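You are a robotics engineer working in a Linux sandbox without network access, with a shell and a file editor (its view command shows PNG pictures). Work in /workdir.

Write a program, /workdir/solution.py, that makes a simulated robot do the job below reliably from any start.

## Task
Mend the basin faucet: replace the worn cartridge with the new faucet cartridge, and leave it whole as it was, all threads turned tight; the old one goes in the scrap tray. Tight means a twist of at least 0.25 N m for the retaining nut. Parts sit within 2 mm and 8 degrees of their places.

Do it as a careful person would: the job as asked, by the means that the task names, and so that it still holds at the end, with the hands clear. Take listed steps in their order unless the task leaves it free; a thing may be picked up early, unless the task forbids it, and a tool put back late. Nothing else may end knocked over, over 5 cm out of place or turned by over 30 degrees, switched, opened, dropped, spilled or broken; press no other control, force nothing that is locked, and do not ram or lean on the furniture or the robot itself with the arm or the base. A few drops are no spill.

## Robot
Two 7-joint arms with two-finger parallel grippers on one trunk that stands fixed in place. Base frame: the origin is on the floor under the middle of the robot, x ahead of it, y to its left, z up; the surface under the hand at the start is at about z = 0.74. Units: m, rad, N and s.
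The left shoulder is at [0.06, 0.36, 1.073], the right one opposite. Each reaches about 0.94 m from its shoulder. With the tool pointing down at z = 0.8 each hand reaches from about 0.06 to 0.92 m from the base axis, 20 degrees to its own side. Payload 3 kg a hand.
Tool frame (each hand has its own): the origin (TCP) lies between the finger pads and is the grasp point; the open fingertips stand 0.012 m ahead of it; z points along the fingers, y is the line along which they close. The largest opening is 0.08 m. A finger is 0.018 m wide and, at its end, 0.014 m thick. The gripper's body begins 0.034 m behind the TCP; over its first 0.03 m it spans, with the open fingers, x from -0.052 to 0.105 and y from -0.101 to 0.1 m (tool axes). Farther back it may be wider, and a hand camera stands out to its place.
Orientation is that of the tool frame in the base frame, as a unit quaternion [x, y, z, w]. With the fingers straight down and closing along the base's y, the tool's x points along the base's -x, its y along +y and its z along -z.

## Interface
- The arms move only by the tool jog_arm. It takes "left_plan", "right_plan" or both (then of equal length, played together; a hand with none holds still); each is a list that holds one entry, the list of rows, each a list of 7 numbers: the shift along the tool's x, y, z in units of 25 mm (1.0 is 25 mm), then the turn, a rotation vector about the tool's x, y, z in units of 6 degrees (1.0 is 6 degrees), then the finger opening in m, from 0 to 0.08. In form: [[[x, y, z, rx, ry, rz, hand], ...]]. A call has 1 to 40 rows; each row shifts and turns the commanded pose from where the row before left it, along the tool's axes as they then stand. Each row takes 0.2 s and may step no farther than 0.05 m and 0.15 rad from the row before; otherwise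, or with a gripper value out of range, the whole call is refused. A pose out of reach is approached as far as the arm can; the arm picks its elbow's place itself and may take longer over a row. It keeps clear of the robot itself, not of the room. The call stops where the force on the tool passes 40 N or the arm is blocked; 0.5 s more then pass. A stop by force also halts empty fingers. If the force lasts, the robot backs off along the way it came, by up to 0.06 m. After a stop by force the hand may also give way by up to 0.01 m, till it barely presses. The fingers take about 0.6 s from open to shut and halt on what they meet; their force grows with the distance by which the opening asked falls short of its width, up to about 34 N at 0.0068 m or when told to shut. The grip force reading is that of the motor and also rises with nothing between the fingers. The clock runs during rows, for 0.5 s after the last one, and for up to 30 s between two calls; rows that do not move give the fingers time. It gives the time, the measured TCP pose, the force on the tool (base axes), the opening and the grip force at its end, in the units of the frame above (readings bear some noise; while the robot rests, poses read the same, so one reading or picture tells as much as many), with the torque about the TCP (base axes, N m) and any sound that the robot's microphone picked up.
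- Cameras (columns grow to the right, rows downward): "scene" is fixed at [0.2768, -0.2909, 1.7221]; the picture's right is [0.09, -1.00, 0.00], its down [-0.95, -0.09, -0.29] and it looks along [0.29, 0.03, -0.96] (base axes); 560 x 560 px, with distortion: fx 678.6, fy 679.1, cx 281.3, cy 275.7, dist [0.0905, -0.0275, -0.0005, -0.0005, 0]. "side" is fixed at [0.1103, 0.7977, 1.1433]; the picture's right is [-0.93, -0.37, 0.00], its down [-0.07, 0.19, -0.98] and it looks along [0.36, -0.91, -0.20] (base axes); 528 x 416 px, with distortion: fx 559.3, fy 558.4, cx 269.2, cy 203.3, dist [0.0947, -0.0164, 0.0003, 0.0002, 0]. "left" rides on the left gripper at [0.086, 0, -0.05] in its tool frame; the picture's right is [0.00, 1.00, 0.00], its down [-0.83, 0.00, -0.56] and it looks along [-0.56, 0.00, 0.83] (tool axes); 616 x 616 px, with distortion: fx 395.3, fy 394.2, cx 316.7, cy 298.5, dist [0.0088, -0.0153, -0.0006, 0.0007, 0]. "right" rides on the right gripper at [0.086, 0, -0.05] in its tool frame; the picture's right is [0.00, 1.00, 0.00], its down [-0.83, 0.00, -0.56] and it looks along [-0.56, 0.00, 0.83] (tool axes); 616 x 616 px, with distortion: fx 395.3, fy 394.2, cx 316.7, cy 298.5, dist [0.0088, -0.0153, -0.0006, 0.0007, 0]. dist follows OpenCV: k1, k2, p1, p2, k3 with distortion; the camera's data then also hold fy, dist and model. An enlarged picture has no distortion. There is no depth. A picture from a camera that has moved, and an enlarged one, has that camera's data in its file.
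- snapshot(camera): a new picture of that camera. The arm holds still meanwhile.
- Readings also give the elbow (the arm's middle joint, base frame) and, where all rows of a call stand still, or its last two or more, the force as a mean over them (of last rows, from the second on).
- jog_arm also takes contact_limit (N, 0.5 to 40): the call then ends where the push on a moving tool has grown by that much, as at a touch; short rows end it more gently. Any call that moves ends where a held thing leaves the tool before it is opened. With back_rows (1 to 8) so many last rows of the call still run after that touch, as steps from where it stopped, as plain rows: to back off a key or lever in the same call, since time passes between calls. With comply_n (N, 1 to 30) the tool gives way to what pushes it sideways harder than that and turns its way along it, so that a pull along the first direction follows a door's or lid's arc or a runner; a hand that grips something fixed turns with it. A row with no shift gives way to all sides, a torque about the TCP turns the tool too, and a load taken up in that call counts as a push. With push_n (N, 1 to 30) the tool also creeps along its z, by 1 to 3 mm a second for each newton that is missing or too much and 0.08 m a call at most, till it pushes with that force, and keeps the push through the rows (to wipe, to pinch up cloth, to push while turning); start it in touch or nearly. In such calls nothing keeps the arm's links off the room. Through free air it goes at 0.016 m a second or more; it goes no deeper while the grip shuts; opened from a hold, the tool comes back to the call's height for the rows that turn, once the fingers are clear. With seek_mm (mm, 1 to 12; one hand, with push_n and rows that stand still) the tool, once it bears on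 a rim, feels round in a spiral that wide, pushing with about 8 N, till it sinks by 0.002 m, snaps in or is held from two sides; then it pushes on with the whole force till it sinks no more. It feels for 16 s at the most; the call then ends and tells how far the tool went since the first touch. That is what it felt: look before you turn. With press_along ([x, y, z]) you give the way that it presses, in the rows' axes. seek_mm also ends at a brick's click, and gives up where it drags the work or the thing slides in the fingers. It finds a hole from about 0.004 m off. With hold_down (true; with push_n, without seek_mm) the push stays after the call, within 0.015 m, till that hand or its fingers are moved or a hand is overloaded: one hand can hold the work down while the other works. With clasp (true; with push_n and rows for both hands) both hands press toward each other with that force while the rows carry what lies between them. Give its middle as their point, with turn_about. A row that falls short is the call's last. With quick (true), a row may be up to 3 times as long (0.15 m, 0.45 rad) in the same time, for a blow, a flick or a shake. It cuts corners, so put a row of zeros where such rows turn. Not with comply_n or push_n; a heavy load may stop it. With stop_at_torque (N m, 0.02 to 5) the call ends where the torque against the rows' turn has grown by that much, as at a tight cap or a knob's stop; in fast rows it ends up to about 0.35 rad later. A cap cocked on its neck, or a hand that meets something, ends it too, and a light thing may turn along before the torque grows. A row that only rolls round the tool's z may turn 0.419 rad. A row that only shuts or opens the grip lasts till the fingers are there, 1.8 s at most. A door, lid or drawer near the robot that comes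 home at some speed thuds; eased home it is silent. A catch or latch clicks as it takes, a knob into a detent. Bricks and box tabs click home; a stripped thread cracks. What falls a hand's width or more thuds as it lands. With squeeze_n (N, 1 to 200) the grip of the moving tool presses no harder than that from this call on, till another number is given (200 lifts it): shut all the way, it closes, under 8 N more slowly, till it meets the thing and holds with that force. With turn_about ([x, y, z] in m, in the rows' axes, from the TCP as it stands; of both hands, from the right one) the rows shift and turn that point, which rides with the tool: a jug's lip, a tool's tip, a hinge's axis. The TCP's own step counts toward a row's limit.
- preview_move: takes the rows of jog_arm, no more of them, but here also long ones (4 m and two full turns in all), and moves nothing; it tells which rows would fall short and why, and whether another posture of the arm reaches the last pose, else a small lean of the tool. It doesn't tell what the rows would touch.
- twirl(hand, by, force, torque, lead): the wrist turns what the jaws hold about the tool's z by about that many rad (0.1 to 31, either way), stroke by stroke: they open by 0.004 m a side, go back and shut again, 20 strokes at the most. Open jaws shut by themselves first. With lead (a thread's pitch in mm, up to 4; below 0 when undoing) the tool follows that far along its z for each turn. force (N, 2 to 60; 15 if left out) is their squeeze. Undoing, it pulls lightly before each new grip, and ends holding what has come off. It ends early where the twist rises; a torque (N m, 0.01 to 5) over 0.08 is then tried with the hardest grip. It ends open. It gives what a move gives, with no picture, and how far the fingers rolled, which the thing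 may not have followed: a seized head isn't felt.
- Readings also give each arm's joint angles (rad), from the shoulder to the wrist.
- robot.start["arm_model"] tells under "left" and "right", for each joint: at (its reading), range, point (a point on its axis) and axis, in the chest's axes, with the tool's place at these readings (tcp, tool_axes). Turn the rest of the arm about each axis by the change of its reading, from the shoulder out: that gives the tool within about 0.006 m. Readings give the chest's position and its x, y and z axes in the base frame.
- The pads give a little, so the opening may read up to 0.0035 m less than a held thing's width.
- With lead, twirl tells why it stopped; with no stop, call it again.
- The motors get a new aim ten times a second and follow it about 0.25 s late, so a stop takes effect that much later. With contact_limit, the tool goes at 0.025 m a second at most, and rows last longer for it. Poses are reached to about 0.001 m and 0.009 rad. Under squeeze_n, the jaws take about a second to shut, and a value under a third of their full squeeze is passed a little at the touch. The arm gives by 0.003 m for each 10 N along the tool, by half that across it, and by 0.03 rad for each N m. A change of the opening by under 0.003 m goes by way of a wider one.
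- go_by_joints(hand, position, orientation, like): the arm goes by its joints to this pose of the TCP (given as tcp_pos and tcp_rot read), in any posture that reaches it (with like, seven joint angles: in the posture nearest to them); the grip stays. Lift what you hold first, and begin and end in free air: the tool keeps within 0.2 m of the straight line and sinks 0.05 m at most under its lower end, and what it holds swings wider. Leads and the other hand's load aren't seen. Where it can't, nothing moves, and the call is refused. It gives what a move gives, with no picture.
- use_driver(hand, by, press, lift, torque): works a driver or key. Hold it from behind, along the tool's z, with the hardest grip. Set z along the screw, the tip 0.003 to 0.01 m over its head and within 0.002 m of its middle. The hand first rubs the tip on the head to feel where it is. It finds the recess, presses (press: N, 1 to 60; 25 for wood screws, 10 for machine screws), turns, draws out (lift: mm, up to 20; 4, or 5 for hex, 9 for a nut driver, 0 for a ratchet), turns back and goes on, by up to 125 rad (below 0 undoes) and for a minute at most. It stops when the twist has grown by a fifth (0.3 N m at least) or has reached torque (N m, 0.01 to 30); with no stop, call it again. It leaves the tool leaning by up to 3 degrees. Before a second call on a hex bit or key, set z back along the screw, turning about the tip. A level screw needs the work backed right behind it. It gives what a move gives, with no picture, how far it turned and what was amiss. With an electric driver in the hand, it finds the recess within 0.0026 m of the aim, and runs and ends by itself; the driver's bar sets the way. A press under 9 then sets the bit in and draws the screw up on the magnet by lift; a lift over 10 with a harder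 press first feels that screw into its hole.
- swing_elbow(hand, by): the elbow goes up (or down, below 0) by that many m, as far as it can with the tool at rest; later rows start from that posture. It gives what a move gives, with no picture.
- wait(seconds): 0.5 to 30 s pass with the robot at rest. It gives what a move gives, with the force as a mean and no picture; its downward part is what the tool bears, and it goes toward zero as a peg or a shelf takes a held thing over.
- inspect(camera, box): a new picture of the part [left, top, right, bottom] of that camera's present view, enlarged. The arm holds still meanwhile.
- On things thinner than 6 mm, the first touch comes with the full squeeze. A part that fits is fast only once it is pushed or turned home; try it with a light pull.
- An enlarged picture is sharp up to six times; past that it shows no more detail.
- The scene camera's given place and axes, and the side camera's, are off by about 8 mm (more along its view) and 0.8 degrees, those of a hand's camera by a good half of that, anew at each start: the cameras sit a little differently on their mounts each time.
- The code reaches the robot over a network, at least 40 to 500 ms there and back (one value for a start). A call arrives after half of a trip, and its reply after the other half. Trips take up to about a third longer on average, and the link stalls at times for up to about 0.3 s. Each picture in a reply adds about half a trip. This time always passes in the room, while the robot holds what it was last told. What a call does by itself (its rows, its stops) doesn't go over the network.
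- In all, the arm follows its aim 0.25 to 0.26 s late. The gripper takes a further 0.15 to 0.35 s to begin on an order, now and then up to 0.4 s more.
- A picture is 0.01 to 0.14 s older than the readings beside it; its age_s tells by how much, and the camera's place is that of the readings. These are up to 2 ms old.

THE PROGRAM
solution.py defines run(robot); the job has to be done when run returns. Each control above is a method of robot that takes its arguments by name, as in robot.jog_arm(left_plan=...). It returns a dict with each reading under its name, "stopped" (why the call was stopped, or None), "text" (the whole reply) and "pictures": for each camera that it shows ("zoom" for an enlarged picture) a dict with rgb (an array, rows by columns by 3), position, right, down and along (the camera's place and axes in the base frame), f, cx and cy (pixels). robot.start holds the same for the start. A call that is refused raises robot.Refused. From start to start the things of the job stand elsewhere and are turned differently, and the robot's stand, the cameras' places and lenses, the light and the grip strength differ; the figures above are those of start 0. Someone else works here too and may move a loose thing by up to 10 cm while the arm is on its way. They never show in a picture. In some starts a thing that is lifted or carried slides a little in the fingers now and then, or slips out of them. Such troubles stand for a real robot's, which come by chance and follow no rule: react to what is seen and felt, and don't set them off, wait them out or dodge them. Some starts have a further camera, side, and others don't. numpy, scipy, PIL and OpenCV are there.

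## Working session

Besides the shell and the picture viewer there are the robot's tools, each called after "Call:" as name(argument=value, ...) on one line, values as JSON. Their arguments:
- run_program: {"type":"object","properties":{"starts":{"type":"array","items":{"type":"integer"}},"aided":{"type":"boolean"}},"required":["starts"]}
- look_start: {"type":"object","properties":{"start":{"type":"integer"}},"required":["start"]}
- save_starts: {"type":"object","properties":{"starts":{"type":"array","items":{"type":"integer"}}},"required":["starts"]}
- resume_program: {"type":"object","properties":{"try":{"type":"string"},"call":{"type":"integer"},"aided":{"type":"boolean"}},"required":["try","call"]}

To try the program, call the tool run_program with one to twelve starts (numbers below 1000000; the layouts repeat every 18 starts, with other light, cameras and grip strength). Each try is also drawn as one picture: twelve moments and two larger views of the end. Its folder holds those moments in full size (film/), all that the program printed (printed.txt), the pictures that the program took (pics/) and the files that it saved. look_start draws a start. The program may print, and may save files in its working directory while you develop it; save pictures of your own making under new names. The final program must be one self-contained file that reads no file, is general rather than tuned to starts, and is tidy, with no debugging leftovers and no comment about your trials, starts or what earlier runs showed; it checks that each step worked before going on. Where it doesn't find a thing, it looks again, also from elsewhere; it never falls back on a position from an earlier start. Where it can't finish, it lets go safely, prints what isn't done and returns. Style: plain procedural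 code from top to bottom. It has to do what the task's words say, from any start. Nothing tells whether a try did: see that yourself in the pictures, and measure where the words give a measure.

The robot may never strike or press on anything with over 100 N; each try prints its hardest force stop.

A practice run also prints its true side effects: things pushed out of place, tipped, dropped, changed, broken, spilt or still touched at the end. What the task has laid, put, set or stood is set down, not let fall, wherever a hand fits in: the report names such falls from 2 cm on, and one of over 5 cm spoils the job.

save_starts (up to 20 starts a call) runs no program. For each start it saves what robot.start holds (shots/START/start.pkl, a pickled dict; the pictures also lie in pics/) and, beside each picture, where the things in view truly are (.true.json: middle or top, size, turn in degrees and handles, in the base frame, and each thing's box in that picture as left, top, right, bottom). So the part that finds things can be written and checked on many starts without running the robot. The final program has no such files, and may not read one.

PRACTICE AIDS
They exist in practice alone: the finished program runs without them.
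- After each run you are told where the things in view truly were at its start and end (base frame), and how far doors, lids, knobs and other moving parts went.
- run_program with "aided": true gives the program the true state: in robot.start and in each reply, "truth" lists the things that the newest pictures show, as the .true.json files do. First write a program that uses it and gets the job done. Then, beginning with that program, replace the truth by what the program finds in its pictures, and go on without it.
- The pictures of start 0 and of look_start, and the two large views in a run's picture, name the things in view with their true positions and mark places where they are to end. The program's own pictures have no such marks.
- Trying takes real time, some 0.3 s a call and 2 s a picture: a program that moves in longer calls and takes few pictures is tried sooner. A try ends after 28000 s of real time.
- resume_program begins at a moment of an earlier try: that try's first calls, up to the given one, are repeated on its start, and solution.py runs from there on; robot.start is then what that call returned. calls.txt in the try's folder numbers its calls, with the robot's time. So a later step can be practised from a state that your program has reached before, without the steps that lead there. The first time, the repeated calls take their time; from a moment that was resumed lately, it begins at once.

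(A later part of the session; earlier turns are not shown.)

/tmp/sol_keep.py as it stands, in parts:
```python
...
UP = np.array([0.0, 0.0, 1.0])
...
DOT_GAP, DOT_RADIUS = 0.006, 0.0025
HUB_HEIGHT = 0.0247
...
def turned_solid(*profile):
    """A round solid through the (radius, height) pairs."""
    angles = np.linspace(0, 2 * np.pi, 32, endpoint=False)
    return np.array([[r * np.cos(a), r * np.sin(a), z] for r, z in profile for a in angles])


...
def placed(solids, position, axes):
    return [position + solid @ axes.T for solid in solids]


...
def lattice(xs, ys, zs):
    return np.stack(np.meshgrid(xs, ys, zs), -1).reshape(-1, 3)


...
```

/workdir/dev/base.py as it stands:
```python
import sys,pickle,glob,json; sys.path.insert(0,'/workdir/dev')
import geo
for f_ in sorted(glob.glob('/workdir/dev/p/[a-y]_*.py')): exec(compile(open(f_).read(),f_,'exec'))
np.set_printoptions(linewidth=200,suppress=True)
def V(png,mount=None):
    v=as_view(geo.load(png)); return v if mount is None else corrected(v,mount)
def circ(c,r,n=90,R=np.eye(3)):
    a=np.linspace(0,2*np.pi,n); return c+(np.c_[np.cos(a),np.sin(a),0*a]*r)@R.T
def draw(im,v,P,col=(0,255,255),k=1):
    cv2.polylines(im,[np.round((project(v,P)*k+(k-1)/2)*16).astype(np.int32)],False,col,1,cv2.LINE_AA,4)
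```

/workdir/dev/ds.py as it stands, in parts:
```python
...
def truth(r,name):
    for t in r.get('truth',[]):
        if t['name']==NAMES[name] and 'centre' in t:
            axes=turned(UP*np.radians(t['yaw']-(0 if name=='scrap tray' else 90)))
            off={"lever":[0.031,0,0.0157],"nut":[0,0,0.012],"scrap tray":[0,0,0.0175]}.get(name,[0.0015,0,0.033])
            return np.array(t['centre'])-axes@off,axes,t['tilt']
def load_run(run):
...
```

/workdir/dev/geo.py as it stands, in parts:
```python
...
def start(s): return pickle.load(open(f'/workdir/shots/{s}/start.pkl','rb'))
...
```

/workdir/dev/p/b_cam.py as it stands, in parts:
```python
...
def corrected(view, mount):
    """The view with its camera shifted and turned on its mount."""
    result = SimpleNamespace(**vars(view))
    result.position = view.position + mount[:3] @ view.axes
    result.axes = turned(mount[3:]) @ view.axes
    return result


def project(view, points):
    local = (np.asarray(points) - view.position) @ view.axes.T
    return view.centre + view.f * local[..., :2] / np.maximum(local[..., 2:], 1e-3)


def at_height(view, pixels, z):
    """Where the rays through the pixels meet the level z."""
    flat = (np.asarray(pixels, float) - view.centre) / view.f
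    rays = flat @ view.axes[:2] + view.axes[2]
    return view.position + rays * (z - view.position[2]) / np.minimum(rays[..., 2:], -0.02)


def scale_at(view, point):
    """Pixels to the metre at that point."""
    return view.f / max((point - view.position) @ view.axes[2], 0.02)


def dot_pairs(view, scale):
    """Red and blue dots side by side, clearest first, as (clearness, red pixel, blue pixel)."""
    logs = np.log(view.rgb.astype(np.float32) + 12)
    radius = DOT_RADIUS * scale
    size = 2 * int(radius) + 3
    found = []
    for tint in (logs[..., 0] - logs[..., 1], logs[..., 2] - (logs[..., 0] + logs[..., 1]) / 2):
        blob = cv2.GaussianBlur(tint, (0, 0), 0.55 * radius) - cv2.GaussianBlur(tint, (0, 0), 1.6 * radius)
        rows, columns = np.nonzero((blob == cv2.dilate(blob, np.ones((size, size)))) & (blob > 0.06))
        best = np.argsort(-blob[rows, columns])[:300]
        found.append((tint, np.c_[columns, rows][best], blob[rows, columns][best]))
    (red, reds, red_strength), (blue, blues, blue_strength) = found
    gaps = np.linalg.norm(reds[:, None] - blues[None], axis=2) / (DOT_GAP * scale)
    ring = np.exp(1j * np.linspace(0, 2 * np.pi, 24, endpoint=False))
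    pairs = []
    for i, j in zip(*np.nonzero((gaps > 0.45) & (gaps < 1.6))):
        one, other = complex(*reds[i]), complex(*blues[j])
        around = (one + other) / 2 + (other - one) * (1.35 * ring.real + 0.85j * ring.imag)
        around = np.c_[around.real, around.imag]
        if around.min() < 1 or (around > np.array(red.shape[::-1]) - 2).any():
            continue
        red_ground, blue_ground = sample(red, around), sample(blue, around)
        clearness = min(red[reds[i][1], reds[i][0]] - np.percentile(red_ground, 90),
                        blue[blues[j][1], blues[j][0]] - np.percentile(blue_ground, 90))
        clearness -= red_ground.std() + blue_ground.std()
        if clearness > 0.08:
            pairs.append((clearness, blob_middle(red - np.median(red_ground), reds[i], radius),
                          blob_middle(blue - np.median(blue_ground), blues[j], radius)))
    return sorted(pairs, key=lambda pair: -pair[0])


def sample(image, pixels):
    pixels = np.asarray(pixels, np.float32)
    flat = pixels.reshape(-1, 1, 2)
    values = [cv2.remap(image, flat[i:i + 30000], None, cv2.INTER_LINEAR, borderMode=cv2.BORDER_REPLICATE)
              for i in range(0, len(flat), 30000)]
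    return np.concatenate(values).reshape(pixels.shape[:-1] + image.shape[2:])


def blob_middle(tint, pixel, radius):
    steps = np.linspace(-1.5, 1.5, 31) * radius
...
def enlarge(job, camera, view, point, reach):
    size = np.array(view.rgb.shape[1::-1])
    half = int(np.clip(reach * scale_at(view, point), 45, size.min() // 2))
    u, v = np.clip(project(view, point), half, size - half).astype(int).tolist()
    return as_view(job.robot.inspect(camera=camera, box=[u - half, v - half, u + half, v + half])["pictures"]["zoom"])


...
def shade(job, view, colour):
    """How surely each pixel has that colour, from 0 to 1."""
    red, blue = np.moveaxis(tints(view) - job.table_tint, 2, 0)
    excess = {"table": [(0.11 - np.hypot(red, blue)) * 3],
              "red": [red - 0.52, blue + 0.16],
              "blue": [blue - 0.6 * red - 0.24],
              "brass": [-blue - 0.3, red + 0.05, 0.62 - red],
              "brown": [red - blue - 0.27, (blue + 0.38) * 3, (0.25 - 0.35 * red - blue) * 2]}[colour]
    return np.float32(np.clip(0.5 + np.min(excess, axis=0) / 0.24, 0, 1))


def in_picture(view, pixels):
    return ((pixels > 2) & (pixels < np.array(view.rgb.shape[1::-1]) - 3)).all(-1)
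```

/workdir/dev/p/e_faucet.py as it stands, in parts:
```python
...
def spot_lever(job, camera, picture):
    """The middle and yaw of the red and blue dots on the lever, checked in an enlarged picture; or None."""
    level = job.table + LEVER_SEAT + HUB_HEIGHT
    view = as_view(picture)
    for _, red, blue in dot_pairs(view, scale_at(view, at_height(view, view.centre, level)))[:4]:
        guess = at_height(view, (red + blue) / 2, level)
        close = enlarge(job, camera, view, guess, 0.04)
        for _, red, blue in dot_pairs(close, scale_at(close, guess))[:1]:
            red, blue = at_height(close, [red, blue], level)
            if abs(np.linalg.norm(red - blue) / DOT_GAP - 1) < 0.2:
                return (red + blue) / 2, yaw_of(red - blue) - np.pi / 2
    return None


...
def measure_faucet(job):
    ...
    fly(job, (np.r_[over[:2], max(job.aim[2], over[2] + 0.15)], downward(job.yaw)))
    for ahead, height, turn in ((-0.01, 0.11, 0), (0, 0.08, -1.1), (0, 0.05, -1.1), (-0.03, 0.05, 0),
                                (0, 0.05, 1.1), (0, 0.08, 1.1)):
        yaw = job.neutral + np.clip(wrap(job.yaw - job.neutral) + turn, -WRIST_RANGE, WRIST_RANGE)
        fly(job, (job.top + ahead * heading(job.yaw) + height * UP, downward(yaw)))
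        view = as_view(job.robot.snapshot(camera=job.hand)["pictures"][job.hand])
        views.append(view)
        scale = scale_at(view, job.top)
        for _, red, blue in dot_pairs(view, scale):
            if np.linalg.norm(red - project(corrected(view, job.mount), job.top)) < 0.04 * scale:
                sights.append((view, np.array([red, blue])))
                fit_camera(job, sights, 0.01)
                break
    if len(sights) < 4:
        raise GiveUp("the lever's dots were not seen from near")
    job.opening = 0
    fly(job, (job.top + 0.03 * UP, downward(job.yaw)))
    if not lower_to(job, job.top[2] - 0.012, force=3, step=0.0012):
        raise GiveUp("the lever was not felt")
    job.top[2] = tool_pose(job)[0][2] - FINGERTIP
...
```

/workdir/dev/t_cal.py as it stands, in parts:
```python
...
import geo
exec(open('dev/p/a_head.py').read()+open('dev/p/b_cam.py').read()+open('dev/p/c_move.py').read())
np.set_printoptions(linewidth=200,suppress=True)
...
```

View /tmp/m.png

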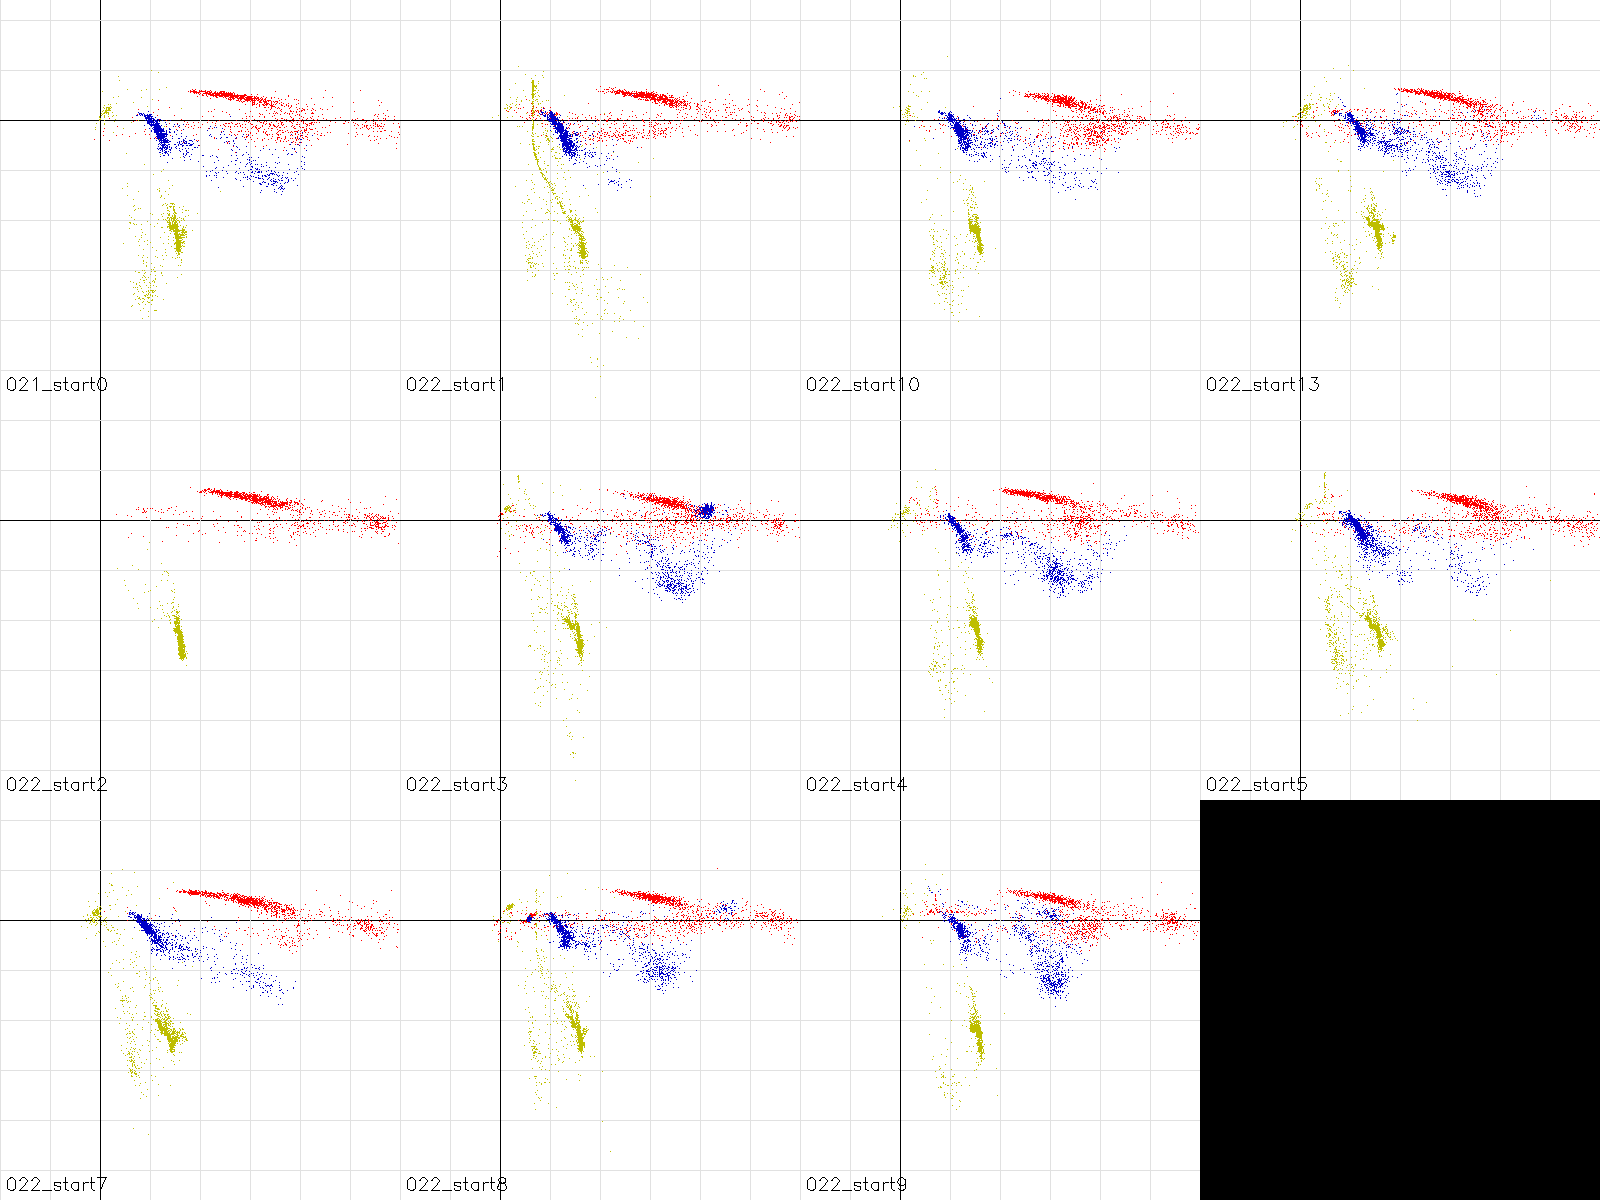

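```bash
cd /workdir && for s in 10 5; do echo "== $s"; cut -c1-130 runs/022_start$s/log.txt | head -42 | grep -v "bring DONE\|stroke\|TEXT"; done
```

```text
== 10
  36.9 #19 measure_faucet [ 0.5399 -0.3198  0.8888] -0.36
  59.2 #27 find scrap tray at [   7.9 -197.     0. ] y-132 t0 ERR [-0.8  0.3  0.6] y-0.0 truetilt 0
  65.0 #31 find new cartridge at [ 158.9 -126.6    0. ] y-108 t0 ERR [-0.7  0.2  0.1] y-0.4 truetilt 0
  83.9 #36 choose_set_down [0.079 0.097 0.014] yaw 75 pitch 0
 113.2 #46 find lever at [79.4 95.9  0. ] y75 t0 ERR [-1.1 -0.1 -0.2] y0.1 truetilt 0
 197.5 #84 choose_set_down [0.151 0.081 0.018] yaw 35 pitch 0
 220.1 #93 find nut at [150.3  80.7   0. ] y-146 t0 ERR [0.1 0.5 0.1] y-157.0 truetilt 0
 236.2 #98 choose_set_down [ 0.008 -0.197  0.067] yaw -5 pitch 0
 253.8 #108 find worn cartridge at [   6.6 -197.6    4. ] y-5 t0 ERR [0.1 1.  0.1] y0.1 truetilt 0
 267.0 #112 find new cartridge at [ 158.9 -126.6    0. ] y-108 t0 ERR [-0.7  0.2  0.1] y-0.1 truetilt 0
 267.0 #112 choose_grip yaw -18 pitch 0
 274.9 #114 check_place True new cartridge at [ 158.8 -126.1    0. ] y-108 t0 ERR [-0.6 -0.3  0.1] y-0.1 truetilt 0
 281.0 #118 check_place True new cartridge at [ 158.5 -126.    -0. ] y-108 t0 ERR [0.7 0.6 0.1] y0.1 truetilt 0
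 291.2 #121 measure_held True new cartridge at [ -0.7  -0.  111.1] y-1 t0 ERR [0.1 0.2 0.2] y-1.0 truetilt 1 inhand [-0.6 -0.1 63.
 299.9 #123 lower_to new cartridge at [ 0.3 -0.1 70.6] y-0 t0 ERR [ -0.8   0.3 -40.3] y-0.4 truetilt 1
 299.9 #123 lower_into_place True
 307.7 #128 find_on_faucet -0.4 new cartridge at [ 2.3  0.  69.6] y-0 t2 ERR [-1.9  0.2 -0.3] y-0.4 truetilt 0
 311.8 #132 find nut at [150.3  80.5   0. ] y-169 t0 ERR [0.2 0.7 0.1] y179.4 truetilt 0
 311.8 #132 choose_grip yaw 35 pitch 0
 322.0 #135 check_place True nut at [149.7  80.7   0. ] y-169 t0 ERR [0.7 0.4 0.1] y179.4 truetilt 0
 328.5 #139 check_place True nut at [149.5  80.4  -0. ] y-169 t0 ERR [0.9 0.7 0.1] y179.4 truetilt 0
 330.7 #140 ELBOW [0.2096, -0.4059, 1.3602]
 342.9 #144 measure_held True nut at [ -0.3  -0.4 138.1] y-154 t0 ERR [0.2 0.6 0.2] y179.2 truetilt 0 inhand [-0.6  0.3 17.5]
 351.9 #146 lower_to nut at [-0.3 -0.5 91.5] y-155 t0 ERR [  0.2   0.7 -46.4] y178.8 truetilt 0
 351.9 #146 lower_into_place True
 448.1 #183 do_up_nut True
 451.4 #186 find_on_faucet -0.4 nut at [-0.5 -0.  86.6] y-0 t0 ERR [ 0.5  0.2 -0.3] y-4.4 truetilt 0
 455.7 #190 find lever at [79.3 95.5  0. ] y75 t0 ERR [-1.   0.2 -0.2] y0.1 truetilt 0
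 455.7 #190 choose_grip yaw 75 pitch 0
 463.2 #193 check_place True lever at [79.  95.5  0. ] y75 t0 ERR [-0.6  0.2 -0.2] y-0.1 truetilt 0
 470.5 #198 check_place True lever at [78.8 95.7 -0. ] y75 t0 ERR [ 1.  -0.1 -0.2] y-1.1 truetilt 0
 483.6 #203 measure_held False lever at [ -1.5   1.  150.4] y-0 t0 ERR [0.4 0.1 1.2] y-0.4 truetilt 3 inhand [ 0.4 -0.2 14.4]
 483.6 #203 lower_into_place False
 486.4 #204 choose_set_down [0.08  0.096 0.014] yaw 75 pitch 0
== 5
  37.0 #20 measure_faucet [ 0.5899 -0.3203  0.8887] -0.04
  59.5 #28 find scrap tray at [   9.6 -188.2    0. ] y-56 t0 ERR [ 0.4 -0.1  0.5] y-0.4 truetilt 0
  65.2 #32 find new cartridge at [ 162.6 -223.7    0. ] y-43 t0 ERR [ 0.3 -0.5 -0. ] y-0.2 truetilt 0
  85.6 #37 choose_set_down [0.08  0.096 0.014] yaw 76 pitch 0
 113.0 #47 find lever at [80.6 96.4  0. ] y76 t0 ERR [-0.3  0.3 -0.3] y0.2 truetilt 0
 197.3 #86 choose_set_down [ 0.12  -0.088  0.018] yaw -54 pitch 0
 220.7 #95 find nut at [120.4 -85.8   0. ] y-148 t0 ERR [ 0.5 -0.4 -0. ] y-66.1 truetilt 0
 237.2 #100 choose_set_down [ 0.01  -0.188  0.067] yaw -4 pitch 0
 242.2 #102 choose_set_down [ 0.032 -0.192  0.067] yaw -4 pitch 0
 245.4 #104 choose_set_down [ 0.004 -0.211  0.067] yaw -4 pitch 0
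 248.6 #106 choose_set_down [ 0.011 -0.188  0.067] yaw -4 pitch 0
 251.9 #108 choose_set_down [ 0.072 -0.048  0.063] yaw 66 pitch 0
 273.1 #118 find scrap tray at [   9.5 -188.7    0. ] y-57 t0 ERR [0.5 0.4 0.5] y-0.5 truetilt 0
 278.7 #122 find worn cartridge at [ 71.8 -48.8   0. ] y66 t0 ERR [-0.5  0.1 -0. ] y0.2 truetilt 0
 278.7 #122 choose_grip yaw 66 pitch 0
 297.0 #124 check_place True worn cartridge at [ 71.8 -48.5   0. ] y66 t0 ERR [-0.5 -0.1 -0. ] y0.2 truetilt 0
 303.1 #128 check_place False worn cartridge at [ 71.2 -48.3  -0. ] y66 t0 ERR [ 0.1 -0.4 -0. ] y0.1 truetilt 0
 305.3 #129 choose_set_down [ 0.009 -0.189  0.067] yaw -4 pitch 0
 311.0 #131 choose_set_down [ 0.031 -0.192  0.067] yaw -4 pitch 0
 314.4 #133 choose_set_down [ 0.003 -0.211  0.067] yaw -4 pitch 0
 317.5 #135 choose_set_down [ 0.009 -0.188  0.067] yaw -4 pitch 0
 333.6 #145 find worn cartridge at [  10.  -188.1    4. ] y-4 t0 ERR [ 0.5 -0.1 -0. ] y-0.3 truetilt 0
 346.9 #149 find new cartridge at [ 163. -224.    0.] y-44 t0 ERR [-0.1 -0.2 -0. ] y-0.6 truetilt 0
 346.9 #149 choose_grip yaw -44 pitch 0
 360.5 #151 check_place True new cartridge at [ 162.7 -223.4    0. ] y-44 t0 ERR [ 0.2 -0.8 -0. ] y-0.6 truetilt 0
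 366.6 #155 check_place True new cartridge at [ 163.8 -222.8   -0. ] y-43 t0 ERR [ 0.1 -0.4 -0. ] y-0.4 truetilt 1
 376.3 #158 measure_held True new cartridge at [  2.2   1.1 111.3] y0 t1 ERR [-0.8 -0.4  0.3] y0.0 truetilt 0 inhand [ 2.1  0.  62
 384.7 #160 lower_to new cartridge at [-0.2  0.3 70.7] y0 t0 ERR [  1.6   0.4 -40.3] y-0.0 truetilt 0
 384.7 #160 lower_into_place True
 390.2 #165 find_on_faucet 0.8 new cartridge at [ 2.1  0.3 70.8] y-0 t2 ERR [-2.8 -0.6  0.8] y-0.0 truetilt 0
 394.3 #169 find nut at [120.5 -86.1   0. ] y-104 t0 ERR [ 0.4 -0.1 -0. ] y-22.5 truetilt 0
 394.3 #169 choose_grip yaw -64 pitch 0
 404.1 #171 check_place True nut at [120.5 -85.3   0. ] y-104 t0 ERR [ 0.5 -0.9 -0. ] y-22.5 truetilt 0
 410.7 #175 check_place True nut at [121.  -85.8   0. ] y-104 t0 ERR [-0.  -0.4 -0. ] y-22.5 truetilt 0
 424.2 #179 measure_held True nut at [  0.7   1.  139.2] y10 t1 ERR [ 0.2 -0.3  0.2] y-25.4 truetilt 0 inhand [ 1.2 -0.3 16.9]
 434.2 #182 lower_to nut at [ 0.1  0.3 93.9] y10 t0
 441.0 #187 lower_to nut at [-0.4 -0.1 92.4] y10 t0
```

```bash
cd /workdir && cp -r dev/p dev/p_v1 && python3 - <<'E'
import re
def sub(path, old, new, count=1):
    s=open(path).read()
    assert old in s, (path, old[:60])
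    open(path,'w').write(s.replace(old,new,count))
def cut(path, name, new=""):
    s=open(path).read()
    m=re.search(r'^def %s\(.*?(?=^def |^# ------|\Z)'%name, s, re.S|re.M)
    assert m, name
    tail = "\n\n" if m.end()<len(s) and new else ""
    open(path,'w').write(s[:m.start()]+new+tail+s[m.end():])
open('/workdir/dev/ed.py','w').write('''import re
def sub(path, old, new, count=1):
    path='/workdir/dev/p/'+path
    s=open(path).read()
    assert old in s, (path, old[:60])
    open(path,'w').write(s.replace(old,new,count))
def cut(path, name, new=""):
    path='/workdir/dev/p/'+path
    s=open(path).read()
    m=re.search(r'^def %s\\(.*?(?=^def |^# ------|\\Z)'%name, s, re.S|re.M)
    assert m, name
    new=new.strip("\\n")+"\\n" if new else ""
    tail = "\\n\\n" if m.end()<len(s) and new else ""
    out=s[:m.start()]+new+tail+s[m.end():]
    open(path,'w').write(out.rstrip("\\n")+"\\n")
''')
E
cat > /tmp/e.py <<'E'
exec(open('/workdir/dev/ed.py').read())
cut('b_cam.py','dot_pairs','''
def dot_pairs(view, scale):
    """The marks of each red and blue dot that show side by side, clearest first."""
    logs = np.log(view.rgb.astype(np.float32) + 12)
    radius = DOT_RADIUS * scale
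    size = 2 * int(radius) + 3
    found = []
    for tint in (logs[..., 0] - logs[..., 1], logs[..., 2] - (logs[..., 0] + logs[..., 1]) / 2):
        blob = cv2.GaussianBlur(tint, (0, 0), 0.55 * radius) - cv2.GaussianBlur(tint, (0, 0), 1.6 * radius)
        rows, columns = np.nonzero((blob == cv2.dilate(blob, np.ones((size, size)))) & (blob > 0.04))
        found.append((tint, np.c_[columns, rows][np.argsort(-blob[rows, columns])[:300]]))
    (red, reds), (blue, blues) = found
    gaps = np.linalg.norm(reds[:, None] - blues[None], axis=2) / (DOT_GAP * scale)
    ring = np.exp(1j * np.linspace(0, 2 * np.pi, 24, endpoint=False))
    pairs = []
    for i, j in zip(*np.nonzero((gaps > 0.45) & (gaps < 1.6))):
        one, other = complex(*reds[i]), complex(*blues[j])
        options = []
        for squash in (0.85, 0.5):
            around = (one + other) / 2 + (other - one) * (1.3 * ring.real + squash * 1j * ring.imag)
            grounds = [sample(tint, np.c_[around.real, around.imag]) for tint in (red, blue)]
            contrast = min(red[reds[i][1], reds[i][0]] - np.percentile(grounds[0], 90),
                           blue[blues[j][1], blues[j][0]] - np.percentile(grounds[1], 90))
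            options.append((contrast - np.std(grounds, axis=1).sum(), *np.median(grounds, axis=1)))
        clearness, red_ground, blue_ground = max(options)
        if clearness > 0.08 and in_picture(view, np.array([reds[i], blues[j]])).all():
            pairs.append((clearness, dot_marks(blob_shape(red - red_ground, reds[i], radius),
                                               blob_shape(blue - blue_ground, blues[j], radius))))
    return [marks for _, marks in sorted(pairs, key=lambda pair: -pair[0])]


def dot_marks(red, blue):
    """Seven lengths in pixels: the middle of two dots, the way from blue to red, their flattening and their size."""
    spread = (red[1] + blue[1]) / 2
    root = np.sqrt(max(np.linalg.det(spread), 1e-9))
    (wide, skew), (_, high) = 2 * (spread + root * np.eye(2)) / np.sqrt(np.trace(spread) + 2 * root)
    return np.r_[(red[0] + blue[0]) / 2, red[0] - blue[0], (wide - high) / 2, skew, (wide + high) / 2]


def dot_pixels(marks):
    return marks[:2] + [[0.5], [-0.5]] * marks[2:4]
''')
cut('b_cam.py','blob_middle','''
def blob_shape(tint, pixel, radius):
    """The middle of the blob at that pixel, and its spread."""
    offsets = lattice(*[np.linspace(-1.5, 1.5, 61) * radius] * 2, [0])[:, :2]
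    offsets = offsets[np.linalg.norm(offsets, axis=1) <= 1.5 * radius]
    middle = np.array(pixel, float)
    for _ in range(4):
        values = sample(tint, middle + offsets)
        weights = np.clip(values / max(np.percentile(values, 92), 1e-3), 0.3, 0.7) - 0.3 + 1e-9
        middle = middle + weights @ offsets / weights.sum()
    return middle, np.cov(offsets.T, aweights=weights)
''')
sub('b_cam.py','''"brown": [red - blue - 0.27, (blue + 0.38) * 3, (0.25 - 0.35 * red - blue) * 2]}''','''"brown": [(red - 0.13) * 2, (0.115 - 0.25 * red - blue) * 3, (blue + 0.15 + 0.3 * red) * 2]}''')
sub('e_faucet.py','''    for _, red, blue in dot_pairs(view, scale_at(view, at_height(view, view.centre, level)))[:4]:
        guess = at_height(view, (red + blue) / 2, level)
        close = enlarge(job, camera, view, guess, 0.04)
        for _, red, blue in dot_pairs(close, scale_at(close, guess))[:1]:
            red, blue = at_height(close, [red, blue], level)
''','''    for marks in dot_pairs(view, scale_at(view, at_height(view, view.centre, level)))[:4]:
        guess = at_height(view, marks[:2], level)
        close = enlarge(job, camera, view, guess, 0.04)
        for close_marks in dot_pairs(close, scale_at(close, guess))[:1]:
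            red, blue = at_height(close, dot_pixels(close_marks), level)
''')
sub('e_faucet.py','''        for _, red, blue in dot_pairs(view, scale):
            if np.linalg.norm(red - project(corrected(view, job.mount), job.top)) < 0.04 * scale:
                sights.append((view, np.array([red, blue])))
''','''        for marks in dot_pairs(view, scale):
            if np.linalg.norm(marks[:2] - project(corrected(view, job.mount), job.top)) < 0.04 * scale:
                sights.append((view, dot_pixels(marks)))
''')
E
python3 /tmp/e.py
cat > dev/t_dots.py <<'E'
exec(open('/workdir/dev/ds.py').read())
DOTS=[turned_solid((DOT_RADIUS,HUB_HEIGHT))+[0,s*DOT_GAP/2,0] for s in (-1,1)]
def model(view,pose):
    return dot_marks(*[(rim.mean(0),np.cov(rim.T,bias=True)/2) for rim in (project(view,d) for d in placed(DOTS,*pose))])
for run in ['runs/021_start0']+sorted(glob.glob('runs/022_*')):
    S,J=load_run(run)
    for s in S:
        if s.cam!=J['hand'] or s.kind!='inspect' or s.i<20: continue
        t=truth(s.reply,'lever')
        if not t: continue
        top=t[0]+UP*HUB_HEIGHT; px=project(s.view,top); sc=scale_at(s.view,top)
        if np.abs(px-308).max()>150: continue
        P=dot_pairs(s.view,sc)
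        if not P: print(run,s.i,'NONE'); continue
        print(run[5:],s.i,'sc %.0f'%(sc/1000),'tilt',t[2],'n',len(P),((P[0]-model(s.view,t[:2]))/sc*1000).round(3), s.state['held'] or '')
E
python3 dev/t_dots.py
```

```text
021_start0 46 sc 6 tilt 0 n 3 [ 0.091  0.984 -0.002  0.042 -0.002  0.021 -0.152] 
021_start0 189 sc 6 tilt 0 n 1 [ 0.463  0.689  0.029  0.033  0.023  0.008 -0.155] 
021_start0 193 sc 12 tilt 0 n 1 [-0.306  0.065 -0.068  0.019 -0.033 -0.001 -0.138] 
021_start0 198 sc 12 tilt 0 n 1 [-0.258 -0.624 -0.045 -0.035 -0.049 -0.015 -0.116] 
021_start0 203 sc 12 tilt 1 n 1 [ 0.148 -0.704 -0.031 -0.046 -0.052 -0.018 -0.11 ] lever
021_start0 216 sc 6 tilt 0 n 1 [-0.298 -0.288 -0.021  0.039 -0.021  0.001 -0.163] 
022_start1 45 sc 6 tilt 0 n 1 [ 0.005  0.723 -0.009 -0.    -0.017  0.    -0.153] 
022_start10 46 sc 6 tilt 0 n 2 [ 0.513 -1.016 -0.008 -0.016 -0.003  0.017 -0.126] 
022_start10 190 sc 6 tilt 0 n 1 [ 0.11  -1.038 -0.009 -0.01   0.017  0.006 -0.132] 
022_start10 193 sc 12 tilt 0 n 2 [ 0.686 -0.104 -0.014  0.    -0.03  -0.002 -0.114] 
022_start10 203 sc 12 tilt 3 n 2 [ 0.552  1.202  0.068  0.004 -0.082 -0.001 -0.029] lever
022_start10 213 sc 6 tilt 0 n 1 [ 0.183 -0.847 -0.012 -0.011 -0.001  0.017 -0.132] 
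022_start10 216 sc 12 tilt 0 n 2 [ 0.028 -0.321 -0.027  0.004 -0.033  0.002 -0.115] 
022_start10 236 sc 6 tilt 0 n 1 [ 0.661 -0.337  0.002  0.007  0.     0.017 -0.132] 
022_start10 239 sc 12 tilt 0 n 2 [ 0.17  -0.038 -0.051  0.016 -0.03   0.001 -0.127] 
022_start10 265 sc 6 tilt 0 n 1 [ 0.068 -0.095 -0.008  0.061 -0.026 -0.    -0.138] 
022_start13 46 sc 6 tilt 0 n 2 [ 0.108  0.749  0.045  0.079  0.003  0.018 -0.148] 
022_start13 223 sc 6 tilt 0 n 2 [ 0.777  0.732  0.085  0.039  0.02   0.005 -0.148] 
022_start13 226 sc 12 tilt 0 n 1 [-0.172 -0.384 -0.037  0.06  -0.036  0.002 -0.118] 
022_start13 231 sc 12 tilt 0 n 1 [-0.074 -0.468 -0.026 -0.022 -0.042 -0.007 -0.113] 
022_start13 236 sc 12 tilt 0 n 1 [-0.28   0.053 -0.006  0.009 -0.041 -0.008 -0.106] lever
022_start13 252 sc 6 tilt 0 n 1 [ 0.356  0.071 -0.006  0.031 -0.027 -0.002 -0.146] 
022_start3 45 sc 6 tilt 0 n 2 [ 0.409 -0.41  -0.014 -0.016 -0.02   0.002 -0.16 ] 
022_start3 190 sc 6 tilt 0 n 2 [ 0.587 -0.183 -0.021 -0.018 -0.021  0.001 -0.166] 
022_start3 193 sc 12 tilt 0 n 3 [-0.194 -0.705  0.008  0.011 -0.036  0.007 -0.118] 
022_start3 198 sc 12 tilt 0 n 1 [ 0.096 -0.281 -0.03   0.045 -0.042  0.003 -0.142] 
022_start3 203 sc 12 tilt 0 n 1 [ 0.188 -0.189 -0.025  0.015 -0.041 -0.002 -0.13 ] lever
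022_start3 212 sc 6 tilt 0 n 2 [ 1.172  0.242 -0.028 -0.022 -0.02   0.005 -0.167] 
022_start3 215 sc 12 tilt 0 n 2 [ 0.458 -0.523 -0.015 -0.003 -0.036  0.004 -0.127] 
022_start3 220 sc 12 tilt 0 n 2 [-0.665 -0.379 -0.001  0.058 -0.039  0.017 -0.141] 
022_start3 224 sc 12 tilt 0 n 1 [-0.723  0.039  0.008  0.037 -0.036  0.013 -0.117] lever
022_start3 233 sc 6 tilt 0 n 2 [ 0.417 -0.194 -0.013  0.055 -0.017  0.006 -0.166] 
022_start3 236 sc 12 tilt 0 n 2 [ 0.043 -0.427 -0.001  0.048 -0.035  0.006 -0.124] 
022_start3 241 sc 12 tilt 0 n 1 [-0.067 -0.165  0.016  0.059 -0.035  0.012 -0.135] 
022_start3 245 sc 12 tilt 0 n 1 [-0.414  0.611  0.019  0.045 -0.029  0.02  -0.121] lever
022_start3 255 sc 6 tilt 0 n 1 [ 0.057 -0.291 -0.    -0.002 -0.031  0.003 -0.174] 
022_start4 46 sc 6 tilt 0 n 3 [-0.653  0.647 -0.036  0.031  0.001  0.017 -0.148] 
022_start4 187 sc 6 tilt 0 n 2 [-0.117  1.211 -0.003  0.054  0.021  0.006 -0.152] 
022_start4 191 sc 12 tilt 0 n 1 [-0.415 -0.718 -0.053 -0.002 -0.042  0.    -0.114] 
022_start4 196 sc 12 tilt 0 n 1 [-0.534 -1.228 -0.075 -0.012 -0.067 -0.001 -0.109] 
022_start4 201 sc 12 tilt 4 n 1 [ 0.263  1.187  0.114 -0.029 -0.101 -0.006  0.008] lever
022_start4 211 sc 6 tilt 0 n 1 [ 0.033  0.449 -0.022  0.035 -0.001  0.016 -0.146] 
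022_start4 214 sc 12 tilt 0 n 1 [ 0.116 -0.504 -0.069  0.005 -0.041 -0.002 -0.122] 
022_start4 219 sc 12 tilt 0 n 1 [ 0.294 -0.948 -0.085 -0.004 -0.064 -0.002 -0.114] 
022_start4 224 sc 12 tilt 5 n 1 [ 0.228  0.88   0.104 -0.003 -0.13   0.003  0.034] lever
022_start4 234 sc 6 tilt 0 n 1 [-0.389  0.397 -0.025  0.03   0.     0.018 -0.145] 
022_start4 237 sc 12 tilt 0 n 1 [-0.384 -0.757 -0.061  0.001 -0.04   0.001 -0.115] 
022_start4 242 sc 12 tilt 0 n 1 [-0.428 -1.158 -0.082 -0.005 -0.061  0.001 -0.116] 
022_start4 247 sc 12 tilt 0 n 1 [ 0.261 -0.704 -0.095 -0.008 -0.058 -0.004 -0.131] lever
022_start4 263 sc 6 tilt 0 n 2 [-0.078 -0.242 -0.052  0.01  -0.031  0.    -0.152] 
022_start5 47 sc 6 tilt 0 n 1 [ 0.378 -0.053 -0.017 -0.011 -0.002  0.025 -0.14 ] 
022_start5 231 sc 6 tilt 0 n 1 [ 0.207  0.089 -0.016  0.016  0.027  0.008 -0.147] 
022_start5 235 sc 12 tilt 0 n 2 [ 0.263 -0.5    0.029  0.007 -0.031  0.003 -0.124] 
022_start5 241 sc 12 tilt 0 n 1 [ 0.393 -0.115  0.054  0.    -0.036  0.003 -0.116] 
022_start5 246 sc 12 tilt 2 n 1 [-0.032  1.115  0.142 -0.001 -0.073  0.006 -0.048] lever
022_start5 256 sc 6 tilt 0 n 2 [ 0.958  0.024 -0.02  -0.001 -0.006  0.025 -0.139] 
022_start5 259 sc 12 tilt 0 n 2 [ 0.45  -0.491  0.029  0.008 -0.032  0.001 -0.123] 
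022_start5 264 sc 12 tilt 0 n 1 [ 0.121 -0.337  0.056 -0.012 -0.032 -0.005 -0.121] 
022_start5 269 sc 12 tilt 0 n 1 [ 0.199 -0.313  0.045 -0.05  -0.033 -0.011 -0.131] lever
022_start5 279 sc 6 tilt 0 n 2 [-0.137 -0.406 -0.017 -0.026 -0.003  0.024 -0.142] 
022_start5 282 sc 12 tilt 0 n 1 [-0.045 -0.962  0.043 -0.002 -0.031  0.003 -0.122] 
022_start5 289 sc 12 tilt 0 n 1 [ 0.24  -0.287  0.058 -0.006 -0.041  0.003 -0.119] 
022_start5 298 sc 6 tilt 0 n 2 [ 0.51  -0.07   0.034  0.02   0.021  0.018 -0.14 ] 
022_start5 301 sc 12 tilt 0 n 1 [ 0.17  -0.581  0.05   0.006 -0.025  0.013 -0.122] 
022_start5 306 sc 12 tilt 0 n 2 [-0.421 -0.164  0.029 -0.039 -0.03   0.007 -0.12 ] 
022_start5 311 sc 12 tilt 1 n 1 [-0.706  0.371  0.067 -0.052 -0.042  0.012 -0.087] lever
022_start5 328 sc 6 tilt 0 n 1 [-0.112 -0.485  0.027  0.037 -0.03   0.002 -0.21 ] 
022_start7 46 sc 6 tilt 0 n 2 [-0.437 -0.111 -0.046  0.019  0.002  0.02  -0.154] 
022_start8 44 sc 6 tilt 0 n 2 [-0.583 -0.005 -0.034  0.018 -0.017  0.002 -0.166] 
022_start8 185 sc 6 tilt 0 n 1 [-0.481 -0.255 -0.028  0.017 -0.016 -0.    -0.163] 
022_start8 188 sc 12 tilt 0 n 3 [-0.286 -0.727 -0.043  0.012 -0.037  0.002 -0.129] 
022_start8 202 sc 6 tilt 0 n 1 [-0.362  0.351 -0.033 -0.012 -0.012 -0.009 -0.166] 
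022_start8 205 sc 12 tilt 0 n 2 [-0.057 -0.739 -0.057 -0.002 -0.046  0.001 -0.13 ] 
022_start8 226 sc 6 tilt 0 n 2 [ 0.22  -0.088 -0.035 -0.003 -0.002  0.018 -0.151] 
022_start8 229 sc 12 tilt 0 n 1 [ 0.473 -0.849 -0.039 -0.013 -0.039 -0.002 -0.118] 
022_start8 239 sc 12 tilt 4 n 1 [-0.617  0.853  0.115 -0.019 -0.116  0.005  0.021] lever
022_start8 252 sc 12 tilt 4 n 1 [-0.563  0.892  0.15   0.013 -0.11   0.01   0.027] lever
022_start8 265 sc 12 tilt 4 n 1 [-0.743  0.597  0.082  0.046 -0.112  0.019  0.005] lever
022_start8 278 sc 6 tilt 0 n 1 [ 0.467 -0.68  -0.028 -0.01  -0.029 -0.001 -0.164] 
022_start9 46 sc 6 tilt 0 n 2 [ 0.39  -0.637  0.007  0.049 -0.001  0.024 -0.151] 
022_start9 190 sc 6 tilt 0 n 2 [ 0.298 -0.492  0.038  0.036  0.027  0.009 -0.155] 
022_start9 193 sc 12 tilt 0 n 2 [ 0.362 -0.62  -0.073  0.045 -0.024  0.002 -0.173] 
022_start9 198 sc 12 tilt 0 n 1 [-0.554 -0.563 -0.106  0.037 -0.039  0.011 -0.178] 
022_start9 203 sc 12 tilt 0 n 1 [-0.266 -0.126 -0.101  0.05  -0.04   0.007 -0.18 ] lever
022_start9 212 sc 6 tilt 0 n 2 [ 0.173 -0.172 -0.023  0.045 -0.01   0.022 -0.154] 
022_start9 216 sc 12 tilt 0 n 2 [-0.278 -0.274 -0.061  0.034 -0.042  0.005 -0.135] 
022_start9 221 sc 12 tilt 0 n 1 [-0.127 -1.155 -0.082  0.037 -0.07   0.012 -0.096] 
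022_start9 231 sc 6 tilt 0 n 1 [ 0.248 -0.838 -0.039 -0.001 -0.002  0.027 -0.15 ] 
022_start9 234 sc 12 tilt 0 n 2 [ 0.205 -0.516 -0.071 -0.004 -0.027  0.003 -0.176] 
022_start9 239 sc 12 tilt 0 n 1 [-0.513 -0.635 -0.126  0.02  -0.037  0.004 -0.182] 
022_start9 244 sc 12 tilt 0 n 1 [-0.097 -0.508 -0.049 -0.02  -0.031 -0.    -0.168] lever
022_start9 260 sc 6 tilt 0 n 2 [-0.249 -0.123 -0.045  0.031 -0.024  0.004 -0.224] 
```

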